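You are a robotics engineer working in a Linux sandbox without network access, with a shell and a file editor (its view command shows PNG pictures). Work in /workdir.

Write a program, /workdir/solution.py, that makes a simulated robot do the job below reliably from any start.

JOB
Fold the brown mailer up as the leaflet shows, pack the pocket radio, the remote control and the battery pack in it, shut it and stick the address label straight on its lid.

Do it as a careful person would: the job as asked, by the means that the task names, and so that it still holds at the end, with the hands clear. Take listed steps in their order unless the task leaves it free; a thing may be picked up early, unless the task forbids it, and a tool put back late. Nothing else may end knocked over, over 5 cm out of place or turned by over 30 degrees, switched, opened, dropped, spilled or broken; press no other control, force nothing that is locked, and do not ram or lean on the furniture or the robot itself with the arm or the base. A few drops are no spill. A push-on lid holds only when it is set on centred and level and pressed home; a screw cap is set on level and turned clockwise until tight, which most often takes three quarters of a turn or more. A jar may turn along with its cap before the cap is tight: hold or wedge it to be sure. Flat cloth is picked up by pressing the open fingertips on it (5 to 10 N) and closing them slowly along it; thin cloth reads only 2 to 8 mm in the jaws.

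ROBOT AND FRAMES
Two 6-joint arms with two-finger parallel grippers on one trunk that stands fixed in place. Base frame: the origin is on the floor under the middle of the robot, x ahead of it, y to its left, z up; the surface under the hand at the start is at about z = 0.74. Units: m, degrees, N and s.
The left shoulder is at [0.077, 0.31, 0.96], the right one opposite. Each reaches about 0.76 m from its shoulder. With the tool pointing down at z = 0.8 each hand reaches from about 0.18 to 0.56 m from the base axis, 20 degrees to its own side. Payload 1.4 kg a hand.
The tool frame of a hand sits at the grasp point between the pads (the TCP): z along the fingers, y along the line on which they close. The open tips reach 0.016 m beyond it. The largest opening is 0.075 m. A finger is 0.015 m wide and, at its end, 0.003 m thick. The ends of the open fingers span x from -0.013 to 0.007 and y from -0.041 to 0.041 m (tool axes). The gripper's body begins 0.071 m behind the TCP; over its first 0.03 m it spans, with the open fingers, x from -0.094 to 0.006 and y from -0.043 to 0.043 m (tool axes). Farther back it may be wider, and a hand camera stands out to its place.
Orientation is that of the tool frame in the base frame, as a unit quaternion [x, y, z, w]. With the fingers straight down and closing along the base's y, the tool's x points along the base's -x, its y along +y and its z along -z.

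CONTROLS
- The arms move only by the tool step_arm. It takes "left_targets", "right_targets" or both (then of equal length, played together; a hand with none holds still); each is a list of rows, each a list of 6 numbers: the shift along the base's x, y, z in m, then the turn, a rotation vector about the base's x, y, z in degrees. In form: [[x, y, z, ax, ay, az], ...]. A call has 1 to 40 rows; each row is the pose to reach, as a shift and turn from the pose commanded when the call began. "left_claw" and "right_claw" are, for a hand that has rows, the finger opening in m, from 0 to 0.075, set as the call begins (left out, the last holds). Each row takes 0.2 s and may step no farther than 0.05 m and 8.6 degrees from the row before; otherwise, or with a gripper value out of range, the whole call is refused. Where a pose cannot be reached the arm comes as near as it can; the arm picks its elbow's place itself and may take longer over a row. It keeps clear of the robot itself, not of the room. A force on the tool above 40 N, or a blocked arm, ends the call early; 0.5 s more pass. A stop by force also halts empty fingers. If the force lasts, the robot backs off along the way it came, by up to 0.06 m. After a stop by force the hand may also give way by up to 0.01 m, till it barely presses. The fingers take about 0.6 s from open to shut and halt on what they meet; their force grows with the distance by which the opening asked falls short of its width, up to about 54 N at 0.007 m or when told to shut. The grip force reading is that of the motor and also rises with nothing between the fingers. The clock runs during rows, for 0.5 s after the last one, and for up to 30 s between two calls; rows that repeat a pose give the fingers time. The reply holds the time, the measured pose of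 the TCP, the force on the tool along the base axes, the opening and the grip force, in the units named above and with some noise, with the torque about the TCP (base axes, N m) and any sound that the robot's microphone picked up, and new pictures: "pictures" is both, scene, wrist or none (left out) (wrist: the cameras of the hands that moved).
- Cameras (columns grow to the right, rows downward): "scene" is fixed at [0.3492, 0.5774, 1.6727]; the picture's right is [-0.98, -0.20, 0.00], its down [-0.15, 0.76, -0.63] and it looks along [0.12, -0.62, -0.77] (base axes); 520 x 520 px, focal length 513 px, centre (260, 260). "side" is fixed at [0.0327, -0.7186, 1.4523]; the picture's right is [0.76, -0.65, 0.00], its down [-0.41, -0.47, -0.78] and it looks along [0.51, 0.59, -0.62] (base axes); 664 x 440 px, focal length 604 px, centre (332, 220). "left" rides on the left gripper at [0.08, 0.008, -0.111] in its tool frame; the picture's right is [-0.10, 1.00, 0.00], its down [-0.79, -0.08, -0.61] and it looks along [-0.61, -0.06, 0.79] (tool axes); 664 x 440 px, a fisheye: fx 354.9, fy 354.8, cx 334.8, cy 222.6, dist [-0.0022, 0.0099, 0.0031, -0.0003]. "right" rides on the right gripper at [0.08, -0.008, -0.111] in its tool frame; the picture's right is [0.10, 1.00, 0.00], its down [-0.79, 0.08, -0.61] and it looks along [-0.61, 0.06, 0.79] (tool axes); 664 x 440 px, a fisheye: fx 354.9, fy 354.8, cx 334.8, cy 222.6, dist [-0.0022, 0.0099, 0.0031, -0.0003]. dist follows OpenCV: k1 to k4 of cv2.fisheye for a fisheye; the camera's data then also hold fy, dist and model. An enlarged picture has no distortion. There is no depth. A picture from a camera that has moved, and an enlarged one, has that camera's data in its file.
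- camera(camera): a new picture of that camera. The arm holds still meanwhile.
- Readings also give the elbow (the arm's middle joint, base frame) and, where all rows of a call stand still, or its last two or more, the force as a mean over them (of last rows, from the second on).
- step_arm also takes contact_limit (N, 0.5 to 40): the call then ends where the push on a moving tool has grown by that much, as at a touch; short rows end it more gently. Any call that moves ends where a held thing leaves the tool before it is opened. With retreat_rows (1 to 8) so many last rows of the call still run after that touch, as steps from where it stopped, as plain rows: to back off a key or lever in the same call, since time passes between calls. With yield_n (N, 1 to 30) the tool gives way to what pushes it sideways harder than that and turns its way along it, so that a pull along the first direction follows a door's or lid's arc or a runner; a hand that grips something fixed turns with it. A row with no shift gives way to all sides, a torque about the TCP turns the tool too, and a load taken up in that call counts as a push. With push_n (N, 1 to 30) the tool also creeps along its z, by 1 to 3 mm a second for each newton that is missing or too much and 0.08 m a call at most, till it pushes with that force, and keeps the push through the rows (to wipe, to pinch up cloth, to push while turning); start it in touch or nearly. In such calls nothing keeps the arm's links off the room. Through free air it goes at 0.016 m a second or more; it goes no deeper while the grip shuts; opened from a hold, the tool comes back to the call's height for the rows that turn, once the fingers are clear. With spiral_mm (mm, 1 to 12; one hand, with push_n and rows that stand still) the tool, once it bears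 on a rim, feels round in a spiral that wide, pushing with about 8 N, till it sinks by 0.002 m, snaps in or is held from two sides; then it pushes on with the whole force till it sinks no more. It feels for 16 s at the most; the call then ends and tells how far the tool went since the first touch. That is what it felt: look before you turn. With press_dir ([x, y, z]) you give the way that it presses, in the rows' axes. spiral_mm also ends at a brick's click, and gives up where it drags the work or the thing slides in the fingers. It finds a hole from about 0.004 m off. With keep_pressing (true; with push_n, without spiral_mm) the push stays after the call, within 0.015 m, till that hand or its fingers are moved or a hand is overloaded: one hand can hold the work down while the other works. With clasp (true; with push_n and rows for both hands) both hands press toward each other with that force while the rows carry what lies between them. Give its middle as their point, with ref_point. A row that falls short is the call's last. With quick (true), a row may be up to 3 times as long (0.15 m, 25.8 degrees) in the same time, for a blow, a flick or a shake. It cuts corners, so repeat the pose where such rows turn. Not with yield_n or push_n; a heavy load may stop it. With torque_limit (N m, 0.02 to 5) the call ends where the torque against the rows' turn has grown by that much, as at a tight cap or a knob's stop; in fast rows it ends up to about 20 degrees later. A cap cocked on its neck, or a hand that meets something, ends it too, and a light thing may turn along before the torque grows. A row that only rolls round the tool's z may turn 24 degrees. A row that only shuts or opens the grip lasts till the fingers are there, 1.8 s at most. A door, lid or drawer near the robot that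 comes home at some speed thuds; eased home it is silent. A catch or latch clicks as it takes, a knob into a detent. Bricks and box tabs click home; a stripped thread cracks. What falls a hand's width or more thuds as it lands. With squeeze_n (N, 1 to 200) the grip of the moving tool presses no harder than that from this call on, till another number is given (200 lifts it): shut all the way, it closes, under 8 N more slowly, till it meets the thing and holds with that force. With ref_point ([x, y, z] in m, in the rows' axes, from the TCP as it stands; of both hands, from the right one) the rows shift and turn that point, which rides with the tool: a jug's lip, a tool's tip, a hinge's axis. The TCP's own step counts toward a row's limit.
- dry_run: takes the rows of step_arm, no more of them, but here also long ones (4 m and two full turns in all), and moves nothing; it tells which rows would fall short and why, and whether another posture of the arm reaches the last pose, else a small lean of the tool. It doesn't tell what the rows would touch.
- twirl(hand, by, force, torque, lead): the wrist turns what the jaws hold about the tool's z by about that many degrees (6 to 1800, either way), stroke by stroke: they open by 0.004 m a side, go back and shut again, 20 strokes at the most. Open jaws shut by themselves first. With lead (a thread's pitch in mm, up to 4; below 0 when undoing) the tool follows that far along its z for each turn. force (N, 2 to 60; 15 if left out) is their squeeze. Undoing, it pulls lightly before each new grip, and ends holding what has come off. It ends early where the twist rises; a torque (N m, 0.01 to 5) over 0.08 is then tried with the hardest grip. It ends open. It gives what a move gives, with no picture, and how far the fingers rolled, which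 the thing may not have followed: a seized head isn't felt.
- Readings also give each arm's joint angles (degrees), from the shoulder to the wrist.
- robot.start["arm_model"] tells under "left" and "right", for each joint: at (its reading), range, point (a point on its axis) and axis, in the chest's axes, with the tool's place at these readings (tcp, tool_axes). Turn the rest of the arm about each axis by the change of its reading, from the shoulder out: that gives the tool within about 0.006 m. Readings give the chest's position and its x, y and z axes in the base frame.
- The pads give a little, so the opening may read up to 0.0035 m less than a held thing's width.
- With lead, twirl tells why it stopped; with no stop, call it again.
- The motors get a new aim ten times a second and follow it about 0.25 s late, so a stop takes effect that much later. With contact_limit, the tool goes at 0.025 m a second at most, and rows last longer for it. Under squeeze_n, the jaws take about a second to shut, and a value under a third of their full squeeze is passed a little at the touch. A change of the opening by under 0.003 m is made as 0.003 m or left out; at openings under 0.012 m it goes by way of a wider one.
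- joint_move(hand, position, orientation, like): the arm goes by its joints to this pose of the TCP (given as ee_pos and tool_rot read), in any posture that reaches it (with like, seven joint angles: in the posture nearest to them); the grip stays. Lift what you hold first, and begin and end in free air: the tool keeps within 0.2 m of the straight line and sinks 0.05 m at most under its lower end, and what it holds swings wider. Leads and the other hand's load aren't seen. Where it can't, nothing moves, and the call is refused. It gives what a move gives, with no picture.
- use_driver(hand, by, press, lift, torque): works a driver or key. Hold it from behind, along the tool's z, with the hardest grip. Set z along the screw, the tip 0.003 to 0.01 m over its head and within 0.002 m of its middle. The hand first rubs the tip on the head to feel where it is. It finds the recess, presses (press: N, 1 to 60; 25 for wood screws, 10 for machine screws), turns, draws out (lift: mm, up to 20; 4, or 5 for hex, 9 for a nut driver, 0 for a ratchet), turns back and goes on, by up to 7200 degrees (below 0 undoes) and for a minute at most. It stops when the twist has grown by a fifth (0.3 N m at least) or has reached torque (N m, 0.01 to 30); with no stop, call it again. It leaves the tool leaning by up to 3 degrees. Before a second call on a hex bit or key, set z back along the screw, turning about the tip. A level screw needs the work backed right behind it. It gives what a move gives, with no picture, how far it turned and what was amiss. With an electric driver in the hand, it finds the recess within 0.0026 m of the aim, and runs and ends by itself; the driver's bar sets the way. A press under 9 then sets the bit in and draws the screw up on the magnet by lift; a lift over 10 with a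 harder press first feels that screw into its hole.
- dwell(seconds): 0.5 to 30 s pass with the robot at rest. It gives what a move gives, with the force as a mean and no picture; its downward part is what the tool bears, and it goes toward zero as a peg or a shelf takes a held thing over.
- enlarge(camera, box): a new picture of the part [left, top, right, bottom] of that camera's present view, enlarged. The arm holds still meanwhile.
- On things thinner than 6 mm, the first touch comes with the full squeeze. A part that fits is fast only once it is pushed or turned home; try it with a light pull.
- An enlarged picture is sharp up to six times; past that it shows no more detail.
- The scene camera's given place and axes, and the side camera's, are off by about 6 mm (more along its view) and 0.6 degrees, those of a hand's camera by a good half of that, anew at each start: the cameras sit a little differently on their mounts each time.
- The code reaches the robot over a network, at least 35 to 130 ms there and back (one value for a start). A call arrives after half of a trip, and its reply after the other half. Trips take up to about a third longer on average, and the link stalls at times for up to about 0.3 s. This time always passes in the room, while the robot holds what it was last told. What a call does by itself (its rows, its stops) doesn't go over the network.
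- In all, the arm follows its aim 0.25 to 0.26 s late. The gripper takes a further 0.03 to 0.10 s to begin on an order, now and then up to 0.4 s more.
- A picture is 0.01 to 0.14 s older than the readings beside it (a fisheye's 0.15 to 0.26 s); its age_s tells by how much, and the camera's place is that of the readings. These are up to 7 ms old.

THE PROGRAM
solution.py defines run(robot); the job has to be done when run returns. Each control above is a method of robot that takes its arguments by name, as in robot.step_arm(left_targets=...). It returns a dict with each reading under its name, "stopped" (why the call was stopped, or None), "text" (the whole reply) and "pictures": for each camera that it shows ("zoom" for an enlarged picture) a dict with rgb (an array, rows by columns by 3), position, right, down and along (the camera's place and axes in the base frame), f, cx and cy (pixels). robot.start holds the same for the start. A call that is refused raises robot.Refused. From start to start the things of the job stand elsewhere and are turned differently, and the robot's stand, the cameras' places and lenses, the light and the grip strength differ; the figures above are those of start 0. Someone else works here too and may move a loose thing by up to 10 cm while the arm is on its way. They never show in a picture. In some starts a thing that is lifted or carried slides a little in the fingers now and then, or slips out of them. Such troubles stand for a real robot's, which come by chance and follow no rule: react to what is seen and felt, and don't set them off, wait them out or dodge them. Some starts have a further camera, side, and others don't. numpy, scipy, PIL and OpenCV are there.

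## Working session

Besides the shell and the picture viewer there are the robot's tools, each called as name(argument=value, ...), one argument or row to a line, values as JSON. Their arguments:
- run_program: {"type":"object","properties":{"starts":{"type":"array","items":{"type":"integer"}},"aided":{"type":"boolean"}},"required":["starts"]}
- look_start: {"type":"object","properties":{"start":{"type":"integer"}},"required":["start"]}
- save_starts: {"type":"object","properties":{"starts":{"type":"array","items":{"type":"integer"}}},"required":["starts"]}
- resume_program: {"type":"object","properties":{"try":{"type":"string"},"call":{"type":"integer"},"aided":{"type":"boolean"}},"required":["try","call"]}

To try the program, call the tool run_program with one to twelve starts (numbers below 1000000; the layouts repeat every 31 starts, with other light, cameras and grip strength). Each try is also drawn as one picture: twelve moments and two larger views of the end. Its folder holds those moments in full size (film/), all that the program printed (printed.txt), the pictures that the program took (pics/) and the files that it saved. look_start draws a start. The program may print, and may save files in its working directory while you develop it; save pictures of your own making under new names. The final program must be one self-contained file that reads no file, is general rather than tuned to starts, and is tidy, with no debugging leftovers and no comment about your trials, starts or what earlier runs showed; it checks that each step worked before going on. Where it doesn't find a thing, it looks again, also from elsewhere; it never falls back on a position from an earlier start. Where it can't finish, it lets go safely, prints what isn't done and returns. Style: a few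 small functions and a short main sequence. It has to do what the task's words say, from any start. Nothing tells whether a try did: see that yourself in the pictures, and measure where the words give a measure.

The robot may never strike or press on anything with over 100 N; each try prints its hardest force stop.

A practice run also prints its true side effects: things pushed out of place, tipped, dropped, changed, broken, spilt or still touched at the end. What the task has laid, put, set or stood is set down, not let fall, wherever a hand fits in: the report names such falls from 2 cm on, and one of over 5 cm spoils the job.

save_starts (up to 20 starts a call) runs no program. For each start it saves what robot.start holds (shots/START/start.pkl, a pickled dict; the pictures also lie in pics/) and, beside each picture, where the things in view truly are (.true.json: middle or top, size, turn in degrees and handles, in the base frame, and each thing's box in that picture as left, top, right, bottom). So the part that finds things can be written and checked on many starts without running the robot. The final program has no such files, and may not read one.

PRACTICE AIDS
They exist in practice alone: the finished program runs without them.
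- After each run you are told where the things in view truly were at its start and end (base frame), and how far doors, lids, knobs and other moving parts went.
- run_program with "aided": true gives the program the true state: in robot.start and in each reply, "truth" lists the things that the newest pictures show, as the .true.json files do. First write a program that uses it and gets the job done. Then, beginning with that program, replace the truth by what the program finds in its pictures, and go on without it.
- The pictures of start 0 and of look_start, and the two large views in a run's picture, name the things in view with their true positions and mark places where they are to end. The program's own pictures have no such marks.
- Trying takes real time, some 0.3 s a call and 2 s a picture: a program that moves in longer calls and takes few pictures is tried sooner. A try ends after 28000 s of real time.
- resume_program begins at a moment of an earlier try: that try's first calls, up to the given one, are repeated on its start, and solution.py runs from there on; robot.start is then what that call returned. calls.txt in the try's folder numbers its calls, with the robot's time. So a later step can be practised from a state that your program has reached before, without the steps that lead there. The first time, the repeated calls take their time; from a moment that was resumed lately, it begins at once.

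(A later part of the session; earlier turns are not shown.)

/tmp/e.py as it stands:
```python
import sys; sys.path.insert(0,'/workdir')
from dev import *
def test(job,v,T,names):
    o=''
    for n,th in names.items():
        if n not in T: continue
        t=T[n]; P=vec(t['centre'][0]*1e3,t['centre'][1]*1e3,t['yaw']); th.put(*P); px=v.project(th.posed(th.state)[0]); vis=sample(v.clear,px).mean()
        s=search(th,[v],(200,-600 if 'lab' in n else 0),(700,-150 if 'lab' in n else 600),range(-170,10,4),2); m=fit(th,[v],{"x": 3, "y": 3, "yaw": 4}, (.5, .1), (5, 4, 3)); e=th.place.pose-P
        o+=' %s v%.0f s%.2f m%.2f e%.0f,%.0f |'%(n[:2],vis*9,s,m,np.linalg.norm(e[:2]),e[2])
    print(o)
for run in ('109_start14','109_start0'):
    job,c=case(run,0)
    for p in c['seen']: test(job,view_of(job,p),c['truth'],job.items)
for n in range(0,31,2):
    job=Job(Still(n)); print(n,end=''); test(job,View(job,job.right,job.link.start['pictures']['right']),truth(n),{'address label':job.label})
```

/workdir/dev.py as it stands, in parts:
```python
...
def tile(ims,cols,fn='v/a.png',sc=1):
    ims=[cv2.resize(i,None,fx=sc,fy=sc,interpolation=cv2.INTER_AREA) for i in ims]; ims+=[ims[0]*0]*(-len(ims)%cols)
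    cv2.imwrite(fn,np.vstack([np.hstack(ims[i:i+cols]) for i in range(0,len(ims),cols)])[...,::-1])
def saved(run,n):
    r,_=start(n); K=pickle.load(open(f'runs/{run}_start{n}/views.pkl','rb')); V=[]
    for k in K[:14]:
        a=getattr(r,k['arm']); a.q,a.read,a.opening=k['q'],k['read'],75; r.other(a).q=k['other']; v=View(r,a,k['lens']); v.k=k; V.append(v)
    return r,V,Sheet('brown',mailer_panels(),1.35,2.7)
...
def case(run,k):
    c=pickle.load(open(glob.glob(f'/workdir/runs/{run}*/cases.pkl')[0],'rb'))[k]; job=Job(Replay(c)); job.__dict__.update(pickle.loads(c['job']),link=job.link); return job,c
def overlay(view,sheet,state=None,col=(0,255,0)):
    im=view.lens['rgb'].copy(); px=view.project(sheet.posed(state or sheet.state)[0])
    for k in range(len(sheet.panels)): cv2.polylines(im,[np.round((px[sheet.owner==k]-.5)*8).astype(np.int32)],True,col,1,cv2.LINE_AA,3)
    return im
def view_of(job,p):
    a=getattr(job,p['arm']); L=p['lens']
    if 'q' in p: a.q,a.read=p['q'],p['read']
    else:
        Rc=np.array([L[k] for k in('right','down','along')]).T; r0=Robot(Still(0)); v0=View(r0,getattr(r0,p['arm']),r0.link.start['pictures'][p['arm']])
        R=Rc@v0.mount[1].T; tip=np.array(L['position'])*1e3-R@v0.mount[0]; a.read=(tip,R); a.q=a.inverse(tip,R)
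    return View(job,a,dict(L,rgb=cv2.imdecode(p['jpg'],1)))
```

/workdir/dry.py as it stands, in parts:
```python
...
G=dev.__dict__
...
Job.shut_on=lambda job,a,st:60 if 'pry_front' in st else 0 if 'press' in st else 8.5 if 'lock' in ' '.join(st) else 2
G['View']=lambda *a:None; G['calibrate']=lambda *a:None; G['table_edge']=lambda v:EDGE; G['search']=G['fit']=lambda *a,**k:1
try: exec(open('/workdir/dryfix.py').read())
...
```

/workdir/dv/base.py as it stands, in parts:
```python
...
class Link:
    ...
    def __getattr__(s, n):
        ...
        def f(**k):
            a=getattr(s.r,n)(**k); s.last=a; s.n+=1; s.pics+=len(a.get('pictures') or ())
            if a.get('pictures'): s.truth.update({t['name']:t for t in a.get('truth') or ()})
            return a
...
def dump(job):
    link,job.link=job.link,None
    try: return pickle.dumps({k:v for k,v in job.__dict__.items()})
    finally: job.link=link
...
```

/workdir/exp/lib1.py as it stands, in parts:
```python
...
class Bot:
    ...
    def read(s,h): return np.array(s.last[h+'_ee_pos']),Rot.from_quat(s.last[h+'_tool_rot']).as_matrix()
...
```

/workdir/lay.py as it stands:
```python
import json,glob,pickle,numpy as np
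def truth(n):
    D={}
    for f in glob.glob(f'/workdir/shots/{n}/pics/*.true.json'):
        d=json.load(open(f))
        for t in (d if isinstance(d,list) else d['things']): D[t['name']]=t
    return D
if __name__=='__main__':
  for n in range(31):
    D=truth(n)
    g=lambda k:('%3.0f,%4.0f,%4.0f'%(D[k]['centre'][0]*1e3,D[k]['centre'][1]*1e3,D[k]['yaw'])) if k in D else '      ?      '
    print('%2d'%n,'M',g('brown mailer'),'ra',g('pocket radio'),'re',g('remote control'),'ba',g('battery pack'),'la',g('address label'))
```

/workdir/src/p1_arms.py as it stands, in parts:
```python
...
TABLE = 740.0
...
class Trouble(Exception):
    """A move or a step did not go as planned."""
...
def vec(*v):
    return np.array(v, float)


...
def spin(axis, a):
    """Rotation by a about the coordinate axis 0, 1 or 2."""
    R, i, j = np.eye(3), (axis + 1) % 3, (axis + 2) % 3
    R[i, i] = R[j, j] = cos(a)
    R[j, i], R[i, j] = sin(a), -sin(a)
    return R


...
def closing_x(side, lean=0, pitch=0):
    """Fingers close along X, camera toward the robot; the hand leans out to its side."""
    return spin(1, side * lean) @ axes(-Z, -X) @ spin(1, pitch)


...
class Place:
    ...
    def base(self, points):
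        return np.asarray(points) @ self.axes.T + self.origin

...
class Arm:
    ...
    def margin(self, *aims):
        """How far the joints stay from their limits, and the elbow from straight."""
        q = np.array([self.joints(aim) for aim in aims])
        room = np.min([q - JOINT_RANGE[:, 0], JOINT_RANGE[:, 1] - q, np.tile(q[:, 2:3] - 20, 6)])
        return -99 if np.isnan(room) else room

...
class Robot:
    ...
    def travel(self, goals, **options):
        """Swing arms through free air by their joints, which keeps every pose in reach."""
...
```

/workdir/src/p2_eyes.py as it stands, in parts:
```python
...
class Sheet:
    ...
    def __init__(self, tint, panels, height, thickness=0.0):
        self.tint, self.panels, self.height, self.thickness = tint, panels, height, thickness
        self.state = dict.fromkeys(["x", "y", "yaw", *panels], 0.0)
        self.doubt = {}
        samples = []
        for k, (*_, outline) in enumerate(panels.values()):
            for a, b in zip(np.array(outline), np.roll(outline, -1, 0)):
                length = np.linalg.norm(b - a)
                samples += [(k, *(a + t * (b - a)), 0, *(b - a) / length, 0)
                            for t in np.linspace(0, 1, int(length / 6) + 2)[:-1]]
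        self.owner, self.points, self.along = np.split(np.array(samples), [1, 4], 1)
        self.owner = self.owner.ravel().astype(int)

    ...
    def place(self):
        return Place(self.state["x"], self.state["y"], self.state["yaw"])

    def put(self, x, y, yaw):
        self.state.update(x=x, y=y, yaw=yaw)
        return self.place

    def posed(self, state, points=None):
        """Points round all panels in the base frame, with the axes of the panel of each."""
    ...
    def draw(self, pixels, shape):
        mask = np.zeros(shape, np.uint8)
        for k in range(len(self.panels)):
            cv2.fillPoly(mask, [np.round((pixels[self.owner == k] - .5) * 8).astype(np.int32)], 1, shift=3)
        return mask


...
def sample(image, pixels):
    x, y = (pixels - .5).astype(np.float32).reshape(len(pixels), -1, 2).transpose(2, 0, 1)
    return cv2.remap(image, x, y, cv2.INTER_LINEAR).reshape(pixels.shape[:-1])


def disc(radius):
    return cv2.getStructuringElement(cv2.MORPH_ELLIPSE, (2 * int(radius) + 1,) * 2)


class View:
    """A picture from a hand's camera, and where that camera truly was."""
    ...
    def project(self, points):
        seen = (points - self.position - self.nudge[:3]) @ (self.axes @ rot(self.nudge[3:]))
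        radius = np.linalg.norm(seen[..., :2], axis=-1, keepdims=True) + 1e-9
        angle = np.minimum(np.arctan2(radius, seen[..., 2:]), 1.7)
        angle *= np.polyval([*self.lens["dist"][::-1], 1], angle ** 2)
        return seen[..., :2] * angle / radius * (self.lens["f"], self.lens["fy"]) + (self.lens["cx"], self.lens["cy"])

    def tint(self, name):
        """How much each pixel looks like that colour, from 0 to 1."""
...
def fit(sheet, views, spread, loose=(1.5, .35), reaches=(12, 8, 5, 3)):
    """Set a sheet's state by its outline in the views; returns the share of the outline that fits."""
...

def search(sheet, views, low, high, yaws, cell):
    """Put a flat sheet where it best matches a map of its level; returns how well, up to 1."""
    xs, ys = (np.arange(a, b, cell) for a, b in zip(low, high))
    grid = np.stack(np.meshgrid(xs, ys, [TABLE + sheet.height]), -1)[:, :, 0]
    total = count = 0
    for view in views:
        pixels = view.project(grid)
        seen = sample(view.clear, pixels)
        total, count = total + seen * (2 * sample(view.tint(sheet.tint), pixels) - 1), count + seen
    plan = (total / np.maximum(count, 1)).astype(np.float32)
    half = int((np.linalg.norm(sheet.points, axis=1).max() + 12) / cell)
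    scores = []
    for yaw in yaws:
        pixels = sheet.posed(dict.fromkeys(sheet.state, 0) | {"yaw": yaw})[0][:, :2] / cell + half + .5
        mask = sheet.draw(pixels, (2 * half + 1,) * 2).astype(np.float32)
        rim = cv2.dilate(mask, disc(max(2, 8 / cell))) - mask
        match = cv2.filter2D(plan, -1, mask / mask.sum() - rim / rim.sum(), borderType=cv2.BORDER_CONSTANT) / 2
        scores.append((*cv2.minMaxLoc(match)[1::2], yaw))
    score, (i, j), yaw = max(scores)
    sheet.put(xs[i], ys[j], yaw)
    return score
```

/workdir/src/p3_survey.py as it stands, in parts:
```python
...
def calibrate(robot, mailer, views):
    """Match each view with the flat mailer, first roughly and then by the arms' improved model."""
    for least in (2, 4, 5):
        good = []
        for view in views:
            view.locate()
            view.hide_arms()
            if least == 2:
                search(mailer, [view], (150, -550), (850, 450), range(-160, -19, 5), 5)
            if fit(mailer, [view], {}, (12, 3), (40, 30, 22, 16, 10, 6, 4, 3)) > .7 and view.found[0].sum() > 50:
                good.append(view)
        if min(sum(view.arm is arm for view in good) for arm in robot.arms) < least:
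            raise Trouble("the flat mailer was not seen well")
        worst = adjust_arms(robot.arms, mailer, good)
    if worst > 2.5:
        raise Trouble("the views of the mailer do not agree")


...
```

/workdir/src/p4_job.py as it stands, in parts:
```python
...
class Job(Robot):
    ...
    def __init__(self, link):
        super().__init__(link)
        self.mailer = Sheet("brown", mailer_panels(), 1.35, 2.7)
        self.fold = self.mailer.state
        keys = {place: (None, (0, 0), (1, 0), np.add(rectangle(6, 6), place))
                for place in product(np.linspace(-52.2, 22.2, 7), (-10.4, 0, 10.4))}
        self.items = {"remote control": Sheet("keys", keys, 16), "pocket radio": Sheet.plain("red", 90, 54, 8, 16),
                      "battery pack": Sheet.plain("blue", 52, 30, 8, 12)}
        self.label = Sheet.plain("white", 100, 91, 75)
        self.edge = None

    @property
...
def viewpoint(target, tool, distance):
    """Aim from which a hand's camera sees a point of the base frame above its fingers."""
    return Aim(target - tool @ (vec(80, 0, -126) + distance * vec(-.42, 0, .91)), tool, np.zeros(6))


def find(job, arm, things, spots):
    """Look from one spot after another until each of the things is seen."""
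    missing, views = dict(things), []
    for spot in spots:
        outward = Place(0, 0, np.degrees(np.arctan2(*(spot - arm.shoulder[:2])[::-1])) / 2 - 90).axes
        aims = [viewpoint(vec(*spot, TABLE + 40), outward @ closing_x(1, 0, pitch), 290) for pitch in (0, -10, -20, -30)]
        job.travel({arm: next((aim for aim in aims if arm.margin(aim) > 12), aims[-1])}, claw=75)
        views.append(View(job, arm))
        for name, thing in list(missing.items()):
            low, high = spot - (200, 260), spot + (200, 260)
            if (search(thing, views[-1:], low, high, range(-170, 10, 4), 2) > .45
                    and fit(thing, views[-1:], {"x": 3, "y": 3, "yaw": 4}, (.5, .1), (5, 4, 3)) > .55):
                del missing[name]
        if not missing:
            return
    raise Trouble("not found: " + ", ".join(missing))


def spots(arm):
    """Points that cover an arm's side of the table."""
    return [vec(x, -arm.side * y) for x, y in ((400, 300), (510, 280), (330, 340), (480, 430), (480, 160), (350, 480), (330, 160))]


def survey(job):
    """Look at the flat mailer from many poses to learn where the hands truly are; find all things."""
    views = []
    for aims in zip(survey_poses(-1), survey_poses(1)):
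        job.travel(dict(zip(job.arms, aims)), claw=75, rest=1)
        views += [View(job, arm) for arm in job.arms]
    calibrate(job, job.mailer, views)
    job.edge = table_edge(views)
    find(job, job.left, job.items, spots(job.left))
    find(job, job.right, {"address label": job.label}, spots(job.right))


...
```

```bash
cd /workdir && python3 - <<'EOF'
s=open('src/p2_eyes.py').read()
i=s.index('def search(')
s=s[:i]+'''def search(sheet, view, low, high, yaws, cell):
    """Put a flat sheet where it best matches a map of its level; returns the correlation there."""
    xs, ys = (np.arange(a, b, cell) for a, b in zip(low, high))
    pixels = view.project(np.stack(np.meshgrid(xs, ys, [TABLE + sheet.height]), -1)[:, :, 0])
    plan = sample(view.clear * (view.tint(sheet.tint) - .3), pixels)
    half = int((np.linalg.norm(sheet.points, axis=1).max() + 12) / cell)
    scores = []
    for yaw in yaws:
        pixels = sheet.posed(dict.fromkeys(sheet.state, 0) | {"yaw": yaw})[0][:, :2] / cell + half + .5
        mask = cv2.resize(sheet.draw(3 * pixels, (6 * half + 3,) * 2).astype(np.float32), None, None, 1 / 3, 1 / 3, cv2.INTER_AREA)
        window = cv2.dilate(np.ceil(mask), disc(max(2, 9 / cell)))
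        pattern = mask - window * mask.sum() / window.sum()
        match, mean, power = (cv2.filter2D(image, -1, kernel, borderType=cv2.BORDER_CONSTANT) for image, kernel in (
            (plan, pattern / np.sqrt((pattern ** 2).sum() * window.sum())), (plan, window / window.sum()),
            (plan ** 2, window / window.sum())))
        scores.append((*cv2.minMaxLoc(match / np.sqrt(power - mean ** 2 + .01))[1::2], yaw))
    score, (i, j), yaw = max(scores)
    sheet.put(xs[i], ys[j], yaw)
    return score
'''
open('src/p2_eyes.py','w').write(s)
s=open('src/p3_survey.py').read()
s=s.replace("search(mailer, [view],","search(mailer, view,")
open('src/p3_survey.py','w').write(s)
EOF
sed -i 's/search(th,\[v\]/search(th,v/; s/range(-170,10,4),2)/range(-135,-44,4) if "lab" in n else range(-170,10,4),2)/' /tmp/e.py; cat >> /tmp/e.py <<'EOF'
for n in (0,19,20,4):
    r,V,m=saved(107,n); t=time.time(); calibrate(r,m,V); print(n,m.place.pose,time.time()-t,[round(len(v.found[2])/v.found[-1],2) for v in V])
EOF
python3 /tmp/e.py
```

```text
 re v9 s0.68 m0.68 e3,-1 | po v9 s0.80 m0.77 e4,-1 | ba v3 s0.50 m0.00 e209,94 |
 re v9 s0.64 m0.58 e3,-0 | po v0 s0.45 m0.00 e268,32 | ba v8 s0.83 m0.52 e3,-5 |
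 re v8 s0.64 m0.75 e2,-0 | po v9 s0.79 m0.50 e4,-1 | ba v0 s0.50 m0.00 e156,98 |
 re v9 s0.66 m0.57 e5,-0 | po v2 s0.44 m0.00 e276,84 | ba v9 s0.86 m0.57 e6,1 |
 re v9 s0.71 m0.61 e4,-1 | po v0 s0.44 m0.00 e251,-64 | ba v7 s0.83 m0.76 e3,2 |
 re v9 s0.71 m0.66 e6,-1 | po v9 s0.75 m0.49 e6,-1 | ba v9 s0.82 m0.75 e6,1 |
 re v5 s0.46 m0.46 e12,-1 | po v9 s0.79 m0.63 e3,-1 | ba v2 s0.49 m0.00 e236,82 |
 re v9 s0.71 m0.64 e6,-1 | po v9 s0.79 m0.48 e3,-1 | ba v9 s0.86 m0.71 e7,5 |
 re v9 s0.69 m0.70 e11,-1 | po v6 s0.68 m0.69 e7,-1 | ba v9 s0.88 m0.46 e10,5 |
 re v5 s0.47 m0.52 e8,-1 | po v5 s0.54 m0.70 e2,-5 | ba v1 s0.50 m0.00 e283,81 |
 re v9 s0.68 m0.56 e8,-1 | po v9 s0.77 m0.48 e5,-1 | ba v9 s0.89 m0.46 e6,4 |
 re v9 s0.65 m0.47 e2,-1 | po v7 s0.76 m0.62 e7,1 | ba v2 s0.55 m0.25 e21,-84 |
 re v9 s0.71 m0.67 e7,-1 | po v9 s0.72 m0.52 e4,-1 | ba v9 s0.88 m0.64 e9,5 |
 re v2 s0.32 m0.42 e34,83 | po v7 s0.57 m0.66 e7,-5 | ba v0 s0.50 m0.00 e176,61 |
0 ad v8 s0.63 m0.58 e22,-6 |
2 ad v7 s0.75 m0.69 e43,-4 |
4 ad v7 s0.69 m0.91 e16,-3 |
6 ad v9 s0.87 m0.89 e5,3 |
8 ad v8 s0.76 m0.93 e2,0 |
10 ad v3 s0.54 m0.28 e202,17 |
12 ad v9 s0.82 m0.95 e25,-3 |
14 ad v9 s0.83 m0.97 e21,2 |
16 ad v9 s0.80 m0.80 e19,-1 |
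18 ad v5 s0.62 m0.07 e133,-8 |
20 ad v1 s0.50 m0.05 e213,-31 |
22 ad v9 s0.73 m0.48 e32,-0 |
24 ad v8 s0.66 m0.42 e52,-4 |
26 ad v5 s0.62 m0.48 e166,21 |
28 ad v9 s0.76 m0.52 e23,-0 |
30 ad v9 s0.79 m0.88 e5,3 |
0 [ 445.58 -149.8  -129.74] 7.347519159317017 [np.float64(1.0), np.float64(1.0), np.float64(1.0), np.float64(0.99), np.float64(1.0), np.float64(0.99), np.float64(0.99), np.float64(1.0), np.float64(1.0), np.float64(0.99), np.float64(0.99), np.float64(0.99), np.float64(0.97), np.float64(0.99)]
19 [325.46  56.87 -60.68] 8.093456745147705 [np.float64(1.0), np.float64(1.0), np.float64(0.95), np.float64(1.0), np.float64(1.0), np.float64(0.99), np.float64(0.99), np.float64(1.0), np.float64(0.99), np.float64(0.95), np.float64(0.99), np.float64(0.99), np.float64(1.0), np.float64(1.0)]
20 [477.6   21.36 -96.38] 7.751366376876831 [np.float64(1.0), np.float64(0.99), np.float64(1.0), np.float64(1.0), np.float64(1.0), np.float64(1.0), np.float64(1.0), np.float64(0.99), np.float64(0.99), np.float64(1.0), np.float64(0.99), np.float64(1.0), np.float64(1.0), np.float64(0.97)]
4 [ 304.62 -175.23  -98.81] 7.383934736251831 [np.float64(1.0), np.float64(1.0), np.float64(1.0), np.float64(1.0), np.float64(0.99), np.float64(1.0), np.float64(0.96), np.float64(1.0), np.float64(1.0), np.float64(0.99), np.float64(0.99), np.float64(0.99), np.float64(0.98), np.float64(1.0)]
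```

```bash
cd /workdir && python3 - <<'EOF'
s=open('src/p2_eyes.py').read()
s=s.replace("(view.tint(sheet.tint) - .3), pixels)","(view.tint(sheet.tint) - .15), pixels)")
open('src/p2_eyes.py','w').write(s)
s=open('src/p4_job.py').read()
a=s.index("def find("); b=s.index("def spots(")
s=s[:a]+'''def spot_in(view, thing, spot):
    """Whether a view shows all of a thing near a spot; if so, its place is set."""
    if search(thing, view, spot - (200, 260), spot + (200, 260), range(*thing.yaws, 4), 2) < .55:
        return False
    match = fit(thing, [view], {"x": 3, "y": 3, "yaw": 4}, (.5, .1), (5, 4, 3))
    return match > .3 and sample(view.clear, view.project(thing.posed(thing.state)[0])).mean() > .93


def find(job, arm, things, spots):
    """Look from one spot after another until each of the things is seen."""
    for spot in spots:
        outward = spin(2, np.degrees(np.arctan2(*(spot - arm.shoulder[:2])[::-1])) / 2 - 90)
        aims = [viewpoint(vec(*spot, TABLE + 40), outward @ closing_x(1, 0, pitch), 290) for pitch in (0, -10, -20, -30)]
        job.travel({arm: next((aim for aim in aims if arm.margin(aim) > 12), aims[-1])}, claw=75, rest=1)
        view = View(job, arm)
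        things = {name: thing for name, thing in things.items() if not spot_in(view, thing, spot)}
        if not things:
            return
    raise Trouble("not found: " + ", ".join(things))


'''+s[b:]
s=s.replace("((400, 300), (510, 280), (330, 340), (480, 430), (480, 160), (350, 480), (330, 160))","((440, 330), (540, 260), (350, 360), (500, 450), (480, 160), (350, 480), (330, 160))")
s=s.replace('''        self.edge = None
''','''        self.label.yaws = -135, -44
        self.edge = None
''')
open('src/p4_job.py','w').write(s)
s=open('src/p2_eyes.py').read()
s=s.replace("        self.doubt = {}\n","        self.doubt, self.yaws = {}, (-180, 0)\n")
open('src/p2_eyes.py','w').write(s)
s=open('dry.py').read()
s=s.replace("G['search']=G['fit']=lambda *a,**k:1","G['search']=G['fit']=G['spot_in']=lambda *a,**k:1")
open('dry.py','w').write(s)
EOF
python3 /tmp/e.py | cut -c1-100 | awk 'NR<15 || NR>30'; ./b all
```

```text
 re v9 s0.68 m0.68 e3,-1 | po v9 s0.80 m0.77 e4,-1 | ba v3 s0.49 m0.30 e14,86 |
 re v9 s0.64 m0.58 e3,-0 | po v0 s0.31 m0.00 e268,32 | ba v8 s0.82 m0.48 e3,-9 |
 re v8 s0.66 m0.75 e2,-0 | po v9 s0.79 m0.50 e4,-1 | ba v0 s0.35 m0.00 e156,98 |
 re v9 s0.66 m0.57 e5,-0 | po v2 s0.31 m0.00 e276,84 | ba v9 s0.86 m0.57 e6,1 |
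 re v9 s0.71 m0.61 e4,-1 | po v0 s0.30 m0.00 e251,-64 | ba v7 s0.84 m0.76 e3,2 |
 re v9 s0.72 m0.66 e6,-1 | po v9 s0.75 m0.49 e6,-1 | ba v9 s0.82 m0.75 e6,1 |
 re v5 s0.46 m0.46 e12,-1 | po v9 s0.79 m0.63 e3,-1 | ba v2 s0.45 m0.20 e13,86 |
 re v9 s0.73 m0.64 e6,-1 | po v9 s0.79 m0.48 e3,-1 | ba v9 s0.86 m0.71 e7,5 |
 re v9 s0.69 m0.70 e11,-1 | po v6 s0.69 m0.69 e7,-1 | ba v9 s0.88 m0.46 e10,5 |
 re v5 s0.48 m0.52 e8,-1 | po v5 s0.52 m0.70 e2,-5 | ba v1 s0.35 m0.00 e283,81 |
 re v9 s0.68 m0.56 e8,-1 | po v9 s0.77 m0.48 e5,-1 | ba v9 s0.89 m0.46 e6,4 |
 re v9 s0.65 m0.47 e2,-1 | po v7 s0.77 m0.62 e7,1 | ba v2 s0.53 m0.30 e22,-95 |
 re v9 s0.71 m0.67 e7,-1 | po v9 s0.72 m0.52 e4,-1 | ba v9 s0.88 m0.64 e9,5 |
 re v2 s0.32 m0.40 e235,-42 | po v7 s0.54 m0.45 e7,-2 | ba v0 s0.35 m0.00 e176,61 |
1114 solution.pyTraceback (most recent call last):
  File "/tmp/e.py", line 17, in <module>
    r,V,m=saved(107,n); t=time.time(); calibrate(r,m,V); print(n,m.place.pose,time.time()-t,[round(len(v.found[2])/v.found[-1],2) for v in V])
                                       ~~~~~~~~~^^^^^^^
  File "/workdir/src/p3_survey.py", line 78, in calibrate
    raise Trouble("the flat mailer was not seen well")
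dev.Trouble: the flat mailer was not seen well
```

run_program(
  starts=[14,0],
  aided=true,
)

```text
start 14: the program ran to its end; ended at 45 s after 35 calls; force stops 0; side effects: none; picture: runs/110_start14/film.png
truly, at the start (base frame, m): brown mailer middle [0.376, -0.081, 0.741], turned -82.0 degrees; pocket radio middle [0.334, 0.216, 0.748], turned -82.0 degrees; brown mailer inside top [0.38, -0.08, 0.743], turned -82.0 degrees; remote control middle [0.462, 0.275, 0.748], turned -116.0 degrees; battery pack middle [0.545, 0.192, 0.748], turned -96.0 degrees; address label middle [0.449, -0.428, 0.815], turned -71.0 degrees; brown mailer front wall middle [0.289, -0.093, 0.741], turned to 0.0 degrees (shut 90.0, open 0.0); brown mailer right front ear middle [0.306, -0.21, 0.741], turned to -0.0 degrees (shut 90.0, open 0.0); brown mailer right outer wall middle [0.393, -0.212, 0.741], turned to -0.0 degrees (shut 90.0, open 0.0); brown mailer left front ear middle [0.274, 0.025, 0.741], turned to -0.0 degrees (shut 90.0, open 0.0); brown mailer right wall top middle [0.398, -0.249, 0.741], turned to 0.0 degrees (shut 90.0, open 0.0); brown mailer back wall middle [0.463, -0.069, 0.741], turned to -0.0 degrees (shut 90.0, open 0.0); brown mailer left outer wall middle [0.358, 0.05, 0.741], turned to -0.0 degrees (shut 90.0, open 0.0); brown mailer right back ear middle [0.477, -0.187, 0.741], turned to 0.0 degrees (shut 90.0, open 0.0); brown mailer right inner wall middle [0.403, -0.286, 0.741], turned to 0.0 degrees (shut 90.0, open 0.0); brown mailer left wall top middle [0.353, 0.087, 0.741], turned to 0.0 degrees (shut 90.0, open 0.0)
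truly, at the end (base frame, m): brown mailer middle [0.376, -0.081, 0.741], turned -82.0 degrees; pocket radio middle [0.334, 0.216, 0.748], turned -82.0 degrees; brown mailer inside top [0.38, -0.08, 0.743], turned -82.0 degrees; remote control middle [0.462, 0.275, 0.748], turned -116.0 degrees; battery pack middle [0.545, 0.192, 0.748], turned -96.0 degrees; address label middle [0.449, -0.428, 0.815], turned -71.0 degrees; label feeder middle [0.485, -0.416, 0.777], turned -71.0 degrees; brown mailer right inner wall middle [0.403, -0.286, 0.741], turned to 0.0 degrees (shut 90.0, open 0.0); brown mailer right wall top middle [0.398, -0.249, 0.741], turned to 0.0 degrees (shut 90.0, open 0.0); brown mailer right outer wall middle [0.393, -0.212, 0.741], turned to -0.0 degrees (shut 90.0, open 0.0); duster middle [0.495, -0.672, 0.761], its own corners [[0.571, -0.62, 0.741], [0.575, -0.698, 0.741], [0.419, -0.707, 0.741], [0.524, -0.63, 0.768]], 23% lying open; brown mailer left inner wall middle [0.348, 0.124, 0.741], turned to 0.0 degrees (shut 90.0, open 0.0); brown mailer right back ear middle [0.477, -0.187, 0.741], turned to 0.0 degrees (shut 90.0, open 0.0); brown mailer right front ear middle [0.306, -0.21, 0.741], turned to -0.0 degrees (shut 90.0, open 0.0); brown mailer left wall top middle [0.353, 0.087, 0.741], turned to 0.0 degrees (shut 90.0, open 0.0); brown mailer right lid wing middle [0.563, -0.169, 0.741], turned to 0.0 degrees (shut 90.0, open 0.0)
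truly, parts that move: brown mailer front wall turns from 90 (shut) to 0 (open) degrees: 0 at the start, 0 to 0 on the way, 0 at the end; brown mailer right front ear turns from 90 (shut) to 0 (open) degrees: -0 at the start, -0 to -0 on the way, -0 at the end; brown mailer right outer wall turns from 90 (shut) to 0 (open) degrees: -0 at the start, -0 to -0 on the way, -0 at the end; brown mailer left front ear turns from 90 (shut) to 0 (open) degrees: -0 at the start, -0 to -0 on the way, -0 at the end; brown mailer right wall top turns from 90 (shut) to 0 (open) degrees: 0 at the start, 0 to 0 on the way, 0 at the end; brown mailer back wall turns from 90 (shut) to 0 (open) degrees: -0 at the start, -0 to -0 on the way, -0 at the end; brown mailer left outer wall turns from 90 (shut) to 0 (open) degrees: -0 at the start, -0 to -0 on the way, -0 at the end; brown mailer right back ear turns from 90 (shut) to 0 (open) degrees: 0 at the start, 0 to 0 on the way, 0 at the end
Traceback (most recent call last):
  File "solution.py", line 1109, in drive
    marks.append((job.link.last['time_s'],k+1,job.link.n,dump(job),job.link.last['left_ee_pos'])); log('MARK',k+1,'call',job.link.n,'t',job.link.last['time_s'],'real %.0f'%(time.time()-t0),'pics',job.link.pics)
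                  ~~~~~~~~~~~~~^^^^^^^^^^
KeyError: 'time_s'

start 0: the program ran to its end; ended at 38 s after 29 calls; force stops 0; side effects: none; picture: runs/110_start0/film.png
truly, at the start (base frame, m): brown mailer middle [0.453, -0.14, 0.741], turned -129.0 degrees; pocket radio middle [0.407, 0.209, 0.748], turned -94.0 degrees; brown mailer inside top [0.456, -0.143, 0.743], turned -129.0 degrees; remote control middle [0.486, 0.251, 0.748], turned -89.0 degrees; battery pack middle [0.594, 0.232, 0.748], turned -75.0 degrees; address label middle [0.534, -0.466, 0.815], turned -98.0 degrees; brown mailer right front ear middle [0.311, -0.179, 0.741], turned to -0.0 degrees (shut 90.0, open 0.0); brown mailer right outer wall middle [0.37, -0.244, 0.741], turned to -0.0 degrees (shut 90.0, open 0.0); brown mailer right wall top middle [0.346, -0.273, 0.741], turned to -0.0 degrees (shut 90.0, open 0.0); brown mailer front wall middle [0.384, -0.085, 0.741], turned to 0.0 degrees (shut 90.0, open 0.0); brown mailer right inner wall middle [0.323, -0.301, 0.741], turned to 0.0 degrees (shut 90.0, open 0.0); brown mailer right back ear middle [0.446, -0.287, 0.741], turned to 0.0 degrees (shut 90.0, open 0.0); brown mailer back wall middle [0.521, -0.195, 0.741], turned to -0.0 degrees (shut 90.0, open 0.0); brown mailer left front ear middle [0.459, 0.007, 0.741], turned to -0.0 degrees (shut 90.0, open 0.0); brown mailer left outer wall middle [0.535, -0.037, 0.741], turned to -0.0 degrees (shut 90.0, open 0.0); brown mailer right lid wing middle [0.518, -0.337, 0.741], turned to 0.0 degrees (shut 90.0, open 0.0)
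truly, at the end (base frame, m): brown mailer middle [0.453, -0.14, 0.741], turned -129.0 degrees; pocket radio middle [0.407, 0.209, 0.748], turned -94.0 degrees; brown mailer inside top [0.456, -0.143, 0.743], turned -129.0 degrees; remote control middle [0.486, 0.251, 0.748], turned -89.0 degrees; battery pack middle [0.594, 0.232, 0.748], turned -75.0 degrees; address label middle [0.534, -0.466, 0.815], turned -98.0 degrees; brown mailer right back ear middle [0.446, -0.287, 0.741], turned to 0.0 degrees (shut 90.0, open 0.0); brown mailer back wall middle [0.521, -0.195, 0.741], turned to -0.0 degrees (shut 90.0, open 0.0); brown mailer right lid wing middle [0.518, -0.337, 0.741], turned to 0.0 degrees (shut 90.0, open 0.0); brown mailer lid middle [0.589, -0.249, 0.741], turned to -0.0 degrees (shut 90.0, open 0.0); brown mailer right outer wall middle [0.37, -0.244, 0.741], turned to -0.0 degrees (shut 90.0, open 0.0); brown mailer right wall top middle [0.346, -0.273, 0.741], turned to -0.0 degrees (shut 90.0, open 0.0); brown mailer right inner wall middle [0.323, -0.301, 0.741], turned to 0.0 degrees (shut 90.0, open 0.0); brown mailer tuck flap middle [0.653, -0.301, 0.741], turned to -0.0 degrees (shut 90.0, open 0.0); brown mailer right front ear middle [0.311, -0.179, 0.741], turned to -0.0 degrees (shut 90.0, open 0.0); brown mailer left back ear middle [0.594, -0.102, 0.741], turned to 0.0 degrees (shut 90.0, open 0.0)
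truly, parts that move: brown mailer right front ear turns from 90 (shut) to 0 (open) degrees: -0 at the start, -0 to -0 on the way, -0 at the end; brown mailer right outer wall turns from 90 (shut) to 0 (open) degrees: -0 at the start, -0 to -0 on the way, -0 at the end; brown mailer right wall top turns from 90 (shut) to 0 (open) degrees: -0 at the start, -0 to -0 on the way, -0 at the end; brown mailer front wall turns from 90 (shut) to 0 (open) degrees: 0 at the start, 0 to 0 on the way, 0 at the end; brown mailer right inner wall turns from 90 (shut) to 0 (open) degrees: 0 at the start, 0 to 0 on the way, 0 at the end; brown mailer right back ear turns from 90 (shut) to 0 (open) degrees: 0 at the start, 0 to 0 on the way, 0 at the end; brown mailer back wall turns from 90 (shut) to 0 (open) degrees: -0 at the start, -0 to -0 on the way, -0 at the end; brown mailer left front ear turns from 90 (shut) to 0 (open) degrees: -0 at the start, -0 to -0 on the way, -0 at the end
Traceback (most recent call last):
  File "solution.py", line 1109, in drive
    marks.append((job.link.last['time_s'],k+1,job.link.n,dump(job),job.link.last['left_ee_pos'])); log('MARK',k+1,'call',job.link.n,'t',job.link.last['time_s'],'real %.0f'%(time.time()-t0),'pics',job.link.pics)
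                  ~~~~~~~~~~~~~^^^^^^^^^^
KeyError: 'time_s'
```

```bash
cd /workdir && grep -h FIND runs/110*/log.txt; python3 - <<'EOF'
s=open('src/p2_eyes.py').read()
s=s.replace("def search(sheet, view, low, high, yaws, cell):","def search(sheet, view, low, high, yaws, cell, hidden):").replace("(view.tint(sheet.tint) - .15), pixels)","(view.tint(sheet.tint) - hidden), pixels)")
s=s.replace('''    """Put a flat sheet where it best matches a map of its level; returns the correlation there."""''','''    """Put a flat sheet where it best matches a map of its level; returns the correlation there.

    What the view doesn't show is taken to have the tint `hidden`.
    """''')
open('src/p2_eyes.py','w').write(s)
s=open('src/p3_survey.py').read()
s=s.replace("range(-160, -19, 5), 5)","range(-160, -19, 5), 5, .45)")
open('src/p3_survey.py','w').write(s)
s=open('src/p4_job.py').read()
s=s.replace("range(*thing.yaws, 4), 2) < .55","range(*thing.yaws, 4), 2, .15) < .55")
open('src/p4_job.py','w').write(s)
s=open('dv/base.py').read()
s=s.replace("s.last=a; s.n+=1","s.last=a if 'time_s' in a else s.last; s.call=a; s.n+=1")
s=s.replace("marks.append((job.link.last['time_s'],k+1,job.link.n,dump(job),job.link.last['left_ee_pos']))","job.link.dwell(seconds=.5); marks.append((job.link.last['time_s'],k+1,job.link.n,dump(job),job.link.last['left_ee_pos']))")
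open('dv/base.py','w').write(s)
EOF
cat > /tmp/e2.py <<'EOF'
import sys; sys.path.insert(0,'/workdir')
from dev import *
for n in (0,19,20,4):
    r,V,m=saved(107,n); o=[]
    for v in V:
        s=search(m,v,(150, -550), (850, 450), range(-160, -19, 5), 5, .45); o.append('%.2f/%.2f'%(s,fit(m, [v], {}, (12, 3), (40, 30, 22, 16, 10, 6, 4, 3))))
    print(n,*o)
job,c=case('110_start14',1); ims=[]
for p in c['seen']:
    v=view_of(job,p); th=job.label; s=search(th,v,(200,-600),(700,-150),range(-135,-44,4),2,.15); m=fit(th,[v],{"x": 3, "y": 3, "yaw": 4}, (.5, .1), (5, 4, 3))
    print(s,m,sample(v.clear, v.project(th.posed(th.state)[0])).mean()); ims.append(overlay(v,th))
tile(ims,2,sc=.7)
EOF
python3 /tmp/e2.py
```

```text
FIND 0 2 remote control [489.6 242.6 -89.5] [ 3.6 -8.4 -0.5]
FIND 0 2 pocket radio [408.4 203.2 -95. ] [ 1.4 -5.8 -1. ]
FIND 0 2 battery pack [599.5 223.3 -76.6] [ 5.5 -8.7 -1.6]
FIND 1 2 address label [ 524.7 -476.9  -98.8] [ -9.3 -10.9  -0.8]
FIND 0 3 remote control [ 462.3  275.  -116.1] [ 0.3 -0.  -0.1]
FIND 0 3 pocket radio [337.4 216.9 -83.2] [ 3.4  0.9 -1.2]
FIND 0 3 battery pack [548.9 192.2 -96.9] [ 3.9  0.2 -0.9]
FIND 1 4 address label [ 450.5 -433.9  -71.3] [ 1.5 -5.9 -0.3]
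0 0.51/0.95 0.46/0.97 0.38/0.98 0.34/0.17 0.47/0.98 0.45/0.91 0.40/0.99 0.36/0.25 0.46/0.97 0.40/0.30 0.41/1.00 0.38/0.17 0.42/1.00 0.42/0.98
19 0.60/0.99 0.70/1.00 0.42/0.93 0.54/0.95 0.49/0.94 0.70/0.95 0.46/0.95 0.53/0.96 0.46/0.97 0.37/0.96 0.49/0.98 0.41/0.95 0.53/0.99 0.70/0.98
20 0.61/0.99 0.60/0.97 0.53/0.99 0.74/0.95 0.54/0.98 0.69/0.98 0.37/0.97 0.41/0.95 0.46/0.97 0.54/0.96 0.53/0.99 0.61/0.97 0.40/0.98 0.42/0.98
4 0.50/0.97 0.52/0.99 0.37/0.31 0.35/0.98 0.46/0.94 0.41/0.88 0.37/0.86 0.46/0.85 0.33/0.16 0.42/0.93 0.36/0.35 0.47/0.97 0.46/0.92 0.50/0.98
0.6305525898933411 0.0 0.62689394
0.6866594552993774 0.9782608695652174 0.6969697
0.6059902906417847 0.36 0.75710225
0.7973067760467529 0.9696969696969697 1.0
```

View /workdir/v/a.png

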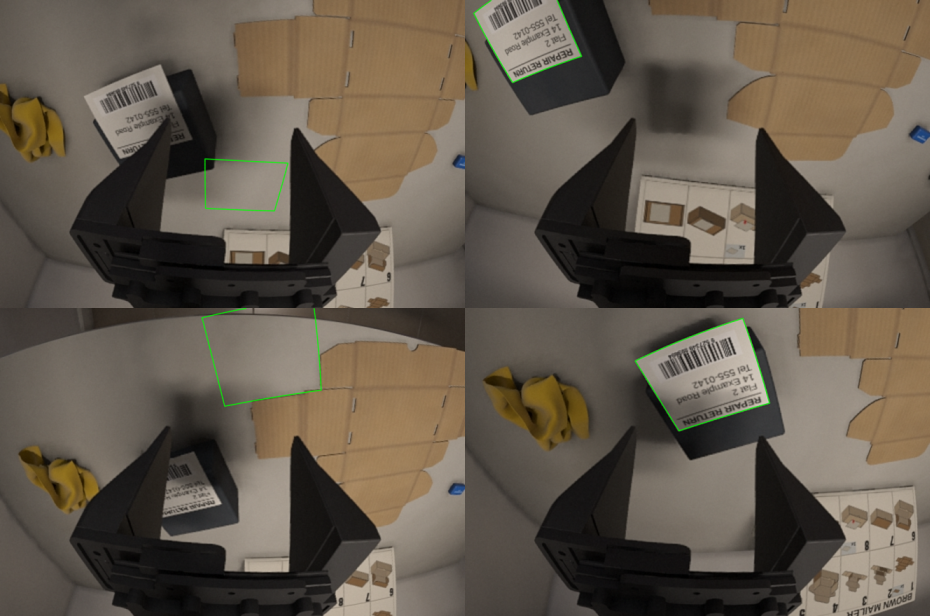

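```bash
cd /workdir && python3 - <<'EOF'
s=open('src/p2_eyes.py').read()
s=s.replace("np.sqrt(power - mean ** 2 + .01)","np.sqrt(power - mean ** 2 + hidden ** 2)")
s=s.replace("self.doubt, self.yaws = {}, (-180, 0)","self.doubt, self.yaws, self.least_match = {}, (-180, 0), .3")
open('src/p2_eyes.py','w').write(s)
s=open('src/p3_survey.py').read()
s=s.replace("5, .45)","5, .5)")
open('src/p3_survey.py','w').write(s)
s=open('src/p4_job.py').read()
s=s.replace("2, .15) < .55","2, .12) < .52").replace("return match > .3 and","return match > thing.least_match and")
s=s.replace("self.label.yaws = -135, -44","self.label.yaws, self.label.least_match = (-135, -44), .75")
a=s.index("def find("); b=s.index("def survey(")
s=s[:a]+'''def find(job, arm, things, around):
    """Look from one spot after another, round a point, until each of the things is seen."""
    for step in (0, 0), (80, -60), (-80, 50), (50, 100), (0, -130), (-100, -80), (-60, 160), (130, 40):
        spot = np.clip(around + vec(1, -arm.side) * step, (300, -560), (600, 560))
        outward = spin(2, np.degrees(np.arctan2(*(spot - arm.shoulder[:2])[::-1])) / 2 - 90)
        aims = [viewpoint(vec(*spot, TABLE + 40), outward @ closing_x(1, 0, pitch), 290) for pitch in (0, -10, -20, -30)]
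        job.travel({arm: next((aim for aim in aims if arm.margin(aim) > 12), aims[-1])}, claw=75, rest=1)
        view = View(job, arm)
        things = {name: thing for name, thing in things.items() if not spot_in(view, thing, spot)}
        if not things:
            return
    raise Trouble("not found: " + ", ".join(things))


'''+s[b:]
s=s.replace("job.items, spots(job.left))","job.items, vec(470, 290))").replace("job.label}, spots(job.right))","job.label}, vec(510, -410))")
open('src/p4_job.py','w').write(s)
EOF
sed -i 's/5, .45)/5, .5)/; s/^job,c=.*/sys.exit()/' /tmp/e2.py; python3 /tmp/e2.py; python3 dry.py 0 14 20; ./b all
```

```text
0 0.33/0.95 0.25/0.97 0.23/0.98 0.18/0.17 0.31/0.98 0.25/0.30 0.25/0.99 0.20/0.24 0.28/0.97 0.22/0.31 0.26/0.99 0.22/0.24 0.25/1.00 0.22/0.98
19 0.34/0.99 0.38/1.00 0.22/0.93 0.30/0.95 0.27/0.94 0.42/0.95 0.25/0.95 0.31/0.96 0.25/0.97 0.21/0.97 0.27/0.98 0.23/0.96 0.29/0.99 0.40/0.98
20 0.34/0.99 0.32/0.97 0.30/0.98 0.36/0.94 0.28/0.96 0.36/0.98 0.17/0.97 0.21/0.95 0.24/0.97 0.25/0.96 0.32/0.99 0.28/0.97 0.21/0.98 0.23/0.97
4 0.26/0.97 0.30/0.99 0.23/0.31 0.18/0.98 0.26/0.95 0.23/0.87 0.21/0.86 0.25/0.85 0.20/0.14 0.22/0.90 0.23/0.35 0.26/0.97 0.22/0.92 0.27/0.98
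calls 83 rows 577
1113 solution.py
```

```bash
cd /workdir && python3 - <<'EOF'
s=open('src/p2_eyes.py').read()
s=s.replace('''    half = int((np.linalg.norm(sheet.points, axis=1).max() + 12) / cell)
''','''    size = np.linalg.norm(sheet.points, axis=1).max()
    rim = max(9, size / 6) / cell
    half = int(size / cell + rim) + 2
''').replace("disc(max(2, 9 / cell)))","disc(rim))")
open('src/p2_eyes.py','w').write(s)
s=open('src/p3_survey.py').read()
s=s.replace("for least in (2, 4, 5):","for least in (1, 3, 5):").replace("if least == 2:","if least == 1:")
open('src/p3_survey.py','w').write(s)
EOF
python3 /tmp/e2.py; ./b all
```

```text
0 0.42/0.94 0.40/0.98 0.31/0.98 0.28/0.30 0.39/0.98 0.34/0.79 0.31/1.00 0.30/0.23 0.35/0.97 0.33/0.19 0.34/0.99 0.32/0.29 0.33/0.98 0.31/0.98
19 0.45/0.99 0.51/1.00 0.29/0.93 0.39/0.95 0.35/0.94 0.52/0.95 0.33/0.95 0.42/0.96 0.34/0.97 0.35/0.94 0.40/0.97 0.40/0.96 0.40/0.99 0.49/0.98
20 0.40/0.98 0.45/0.97 0.36/0.99 0.50/0.95 0.36/0.98 0.49/0.98 0.23/0.97 0.28/0.95 0.32/0.97 0.43/0.96 0.41/0.99 0.51/0.97 0.27/0.98 0.31/0.97
4 0.41/0.97 0.42/0.99 0.33/0.37 0.24/0.98 0.37/0.95 0.34/0.89 0.33/0.85 0.32/0.86 0.30/0.94 0.30/0.93 0.34/0.39 0.35/0.97 0.37/0.92 0.38/0.98
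1115 solution.py
```

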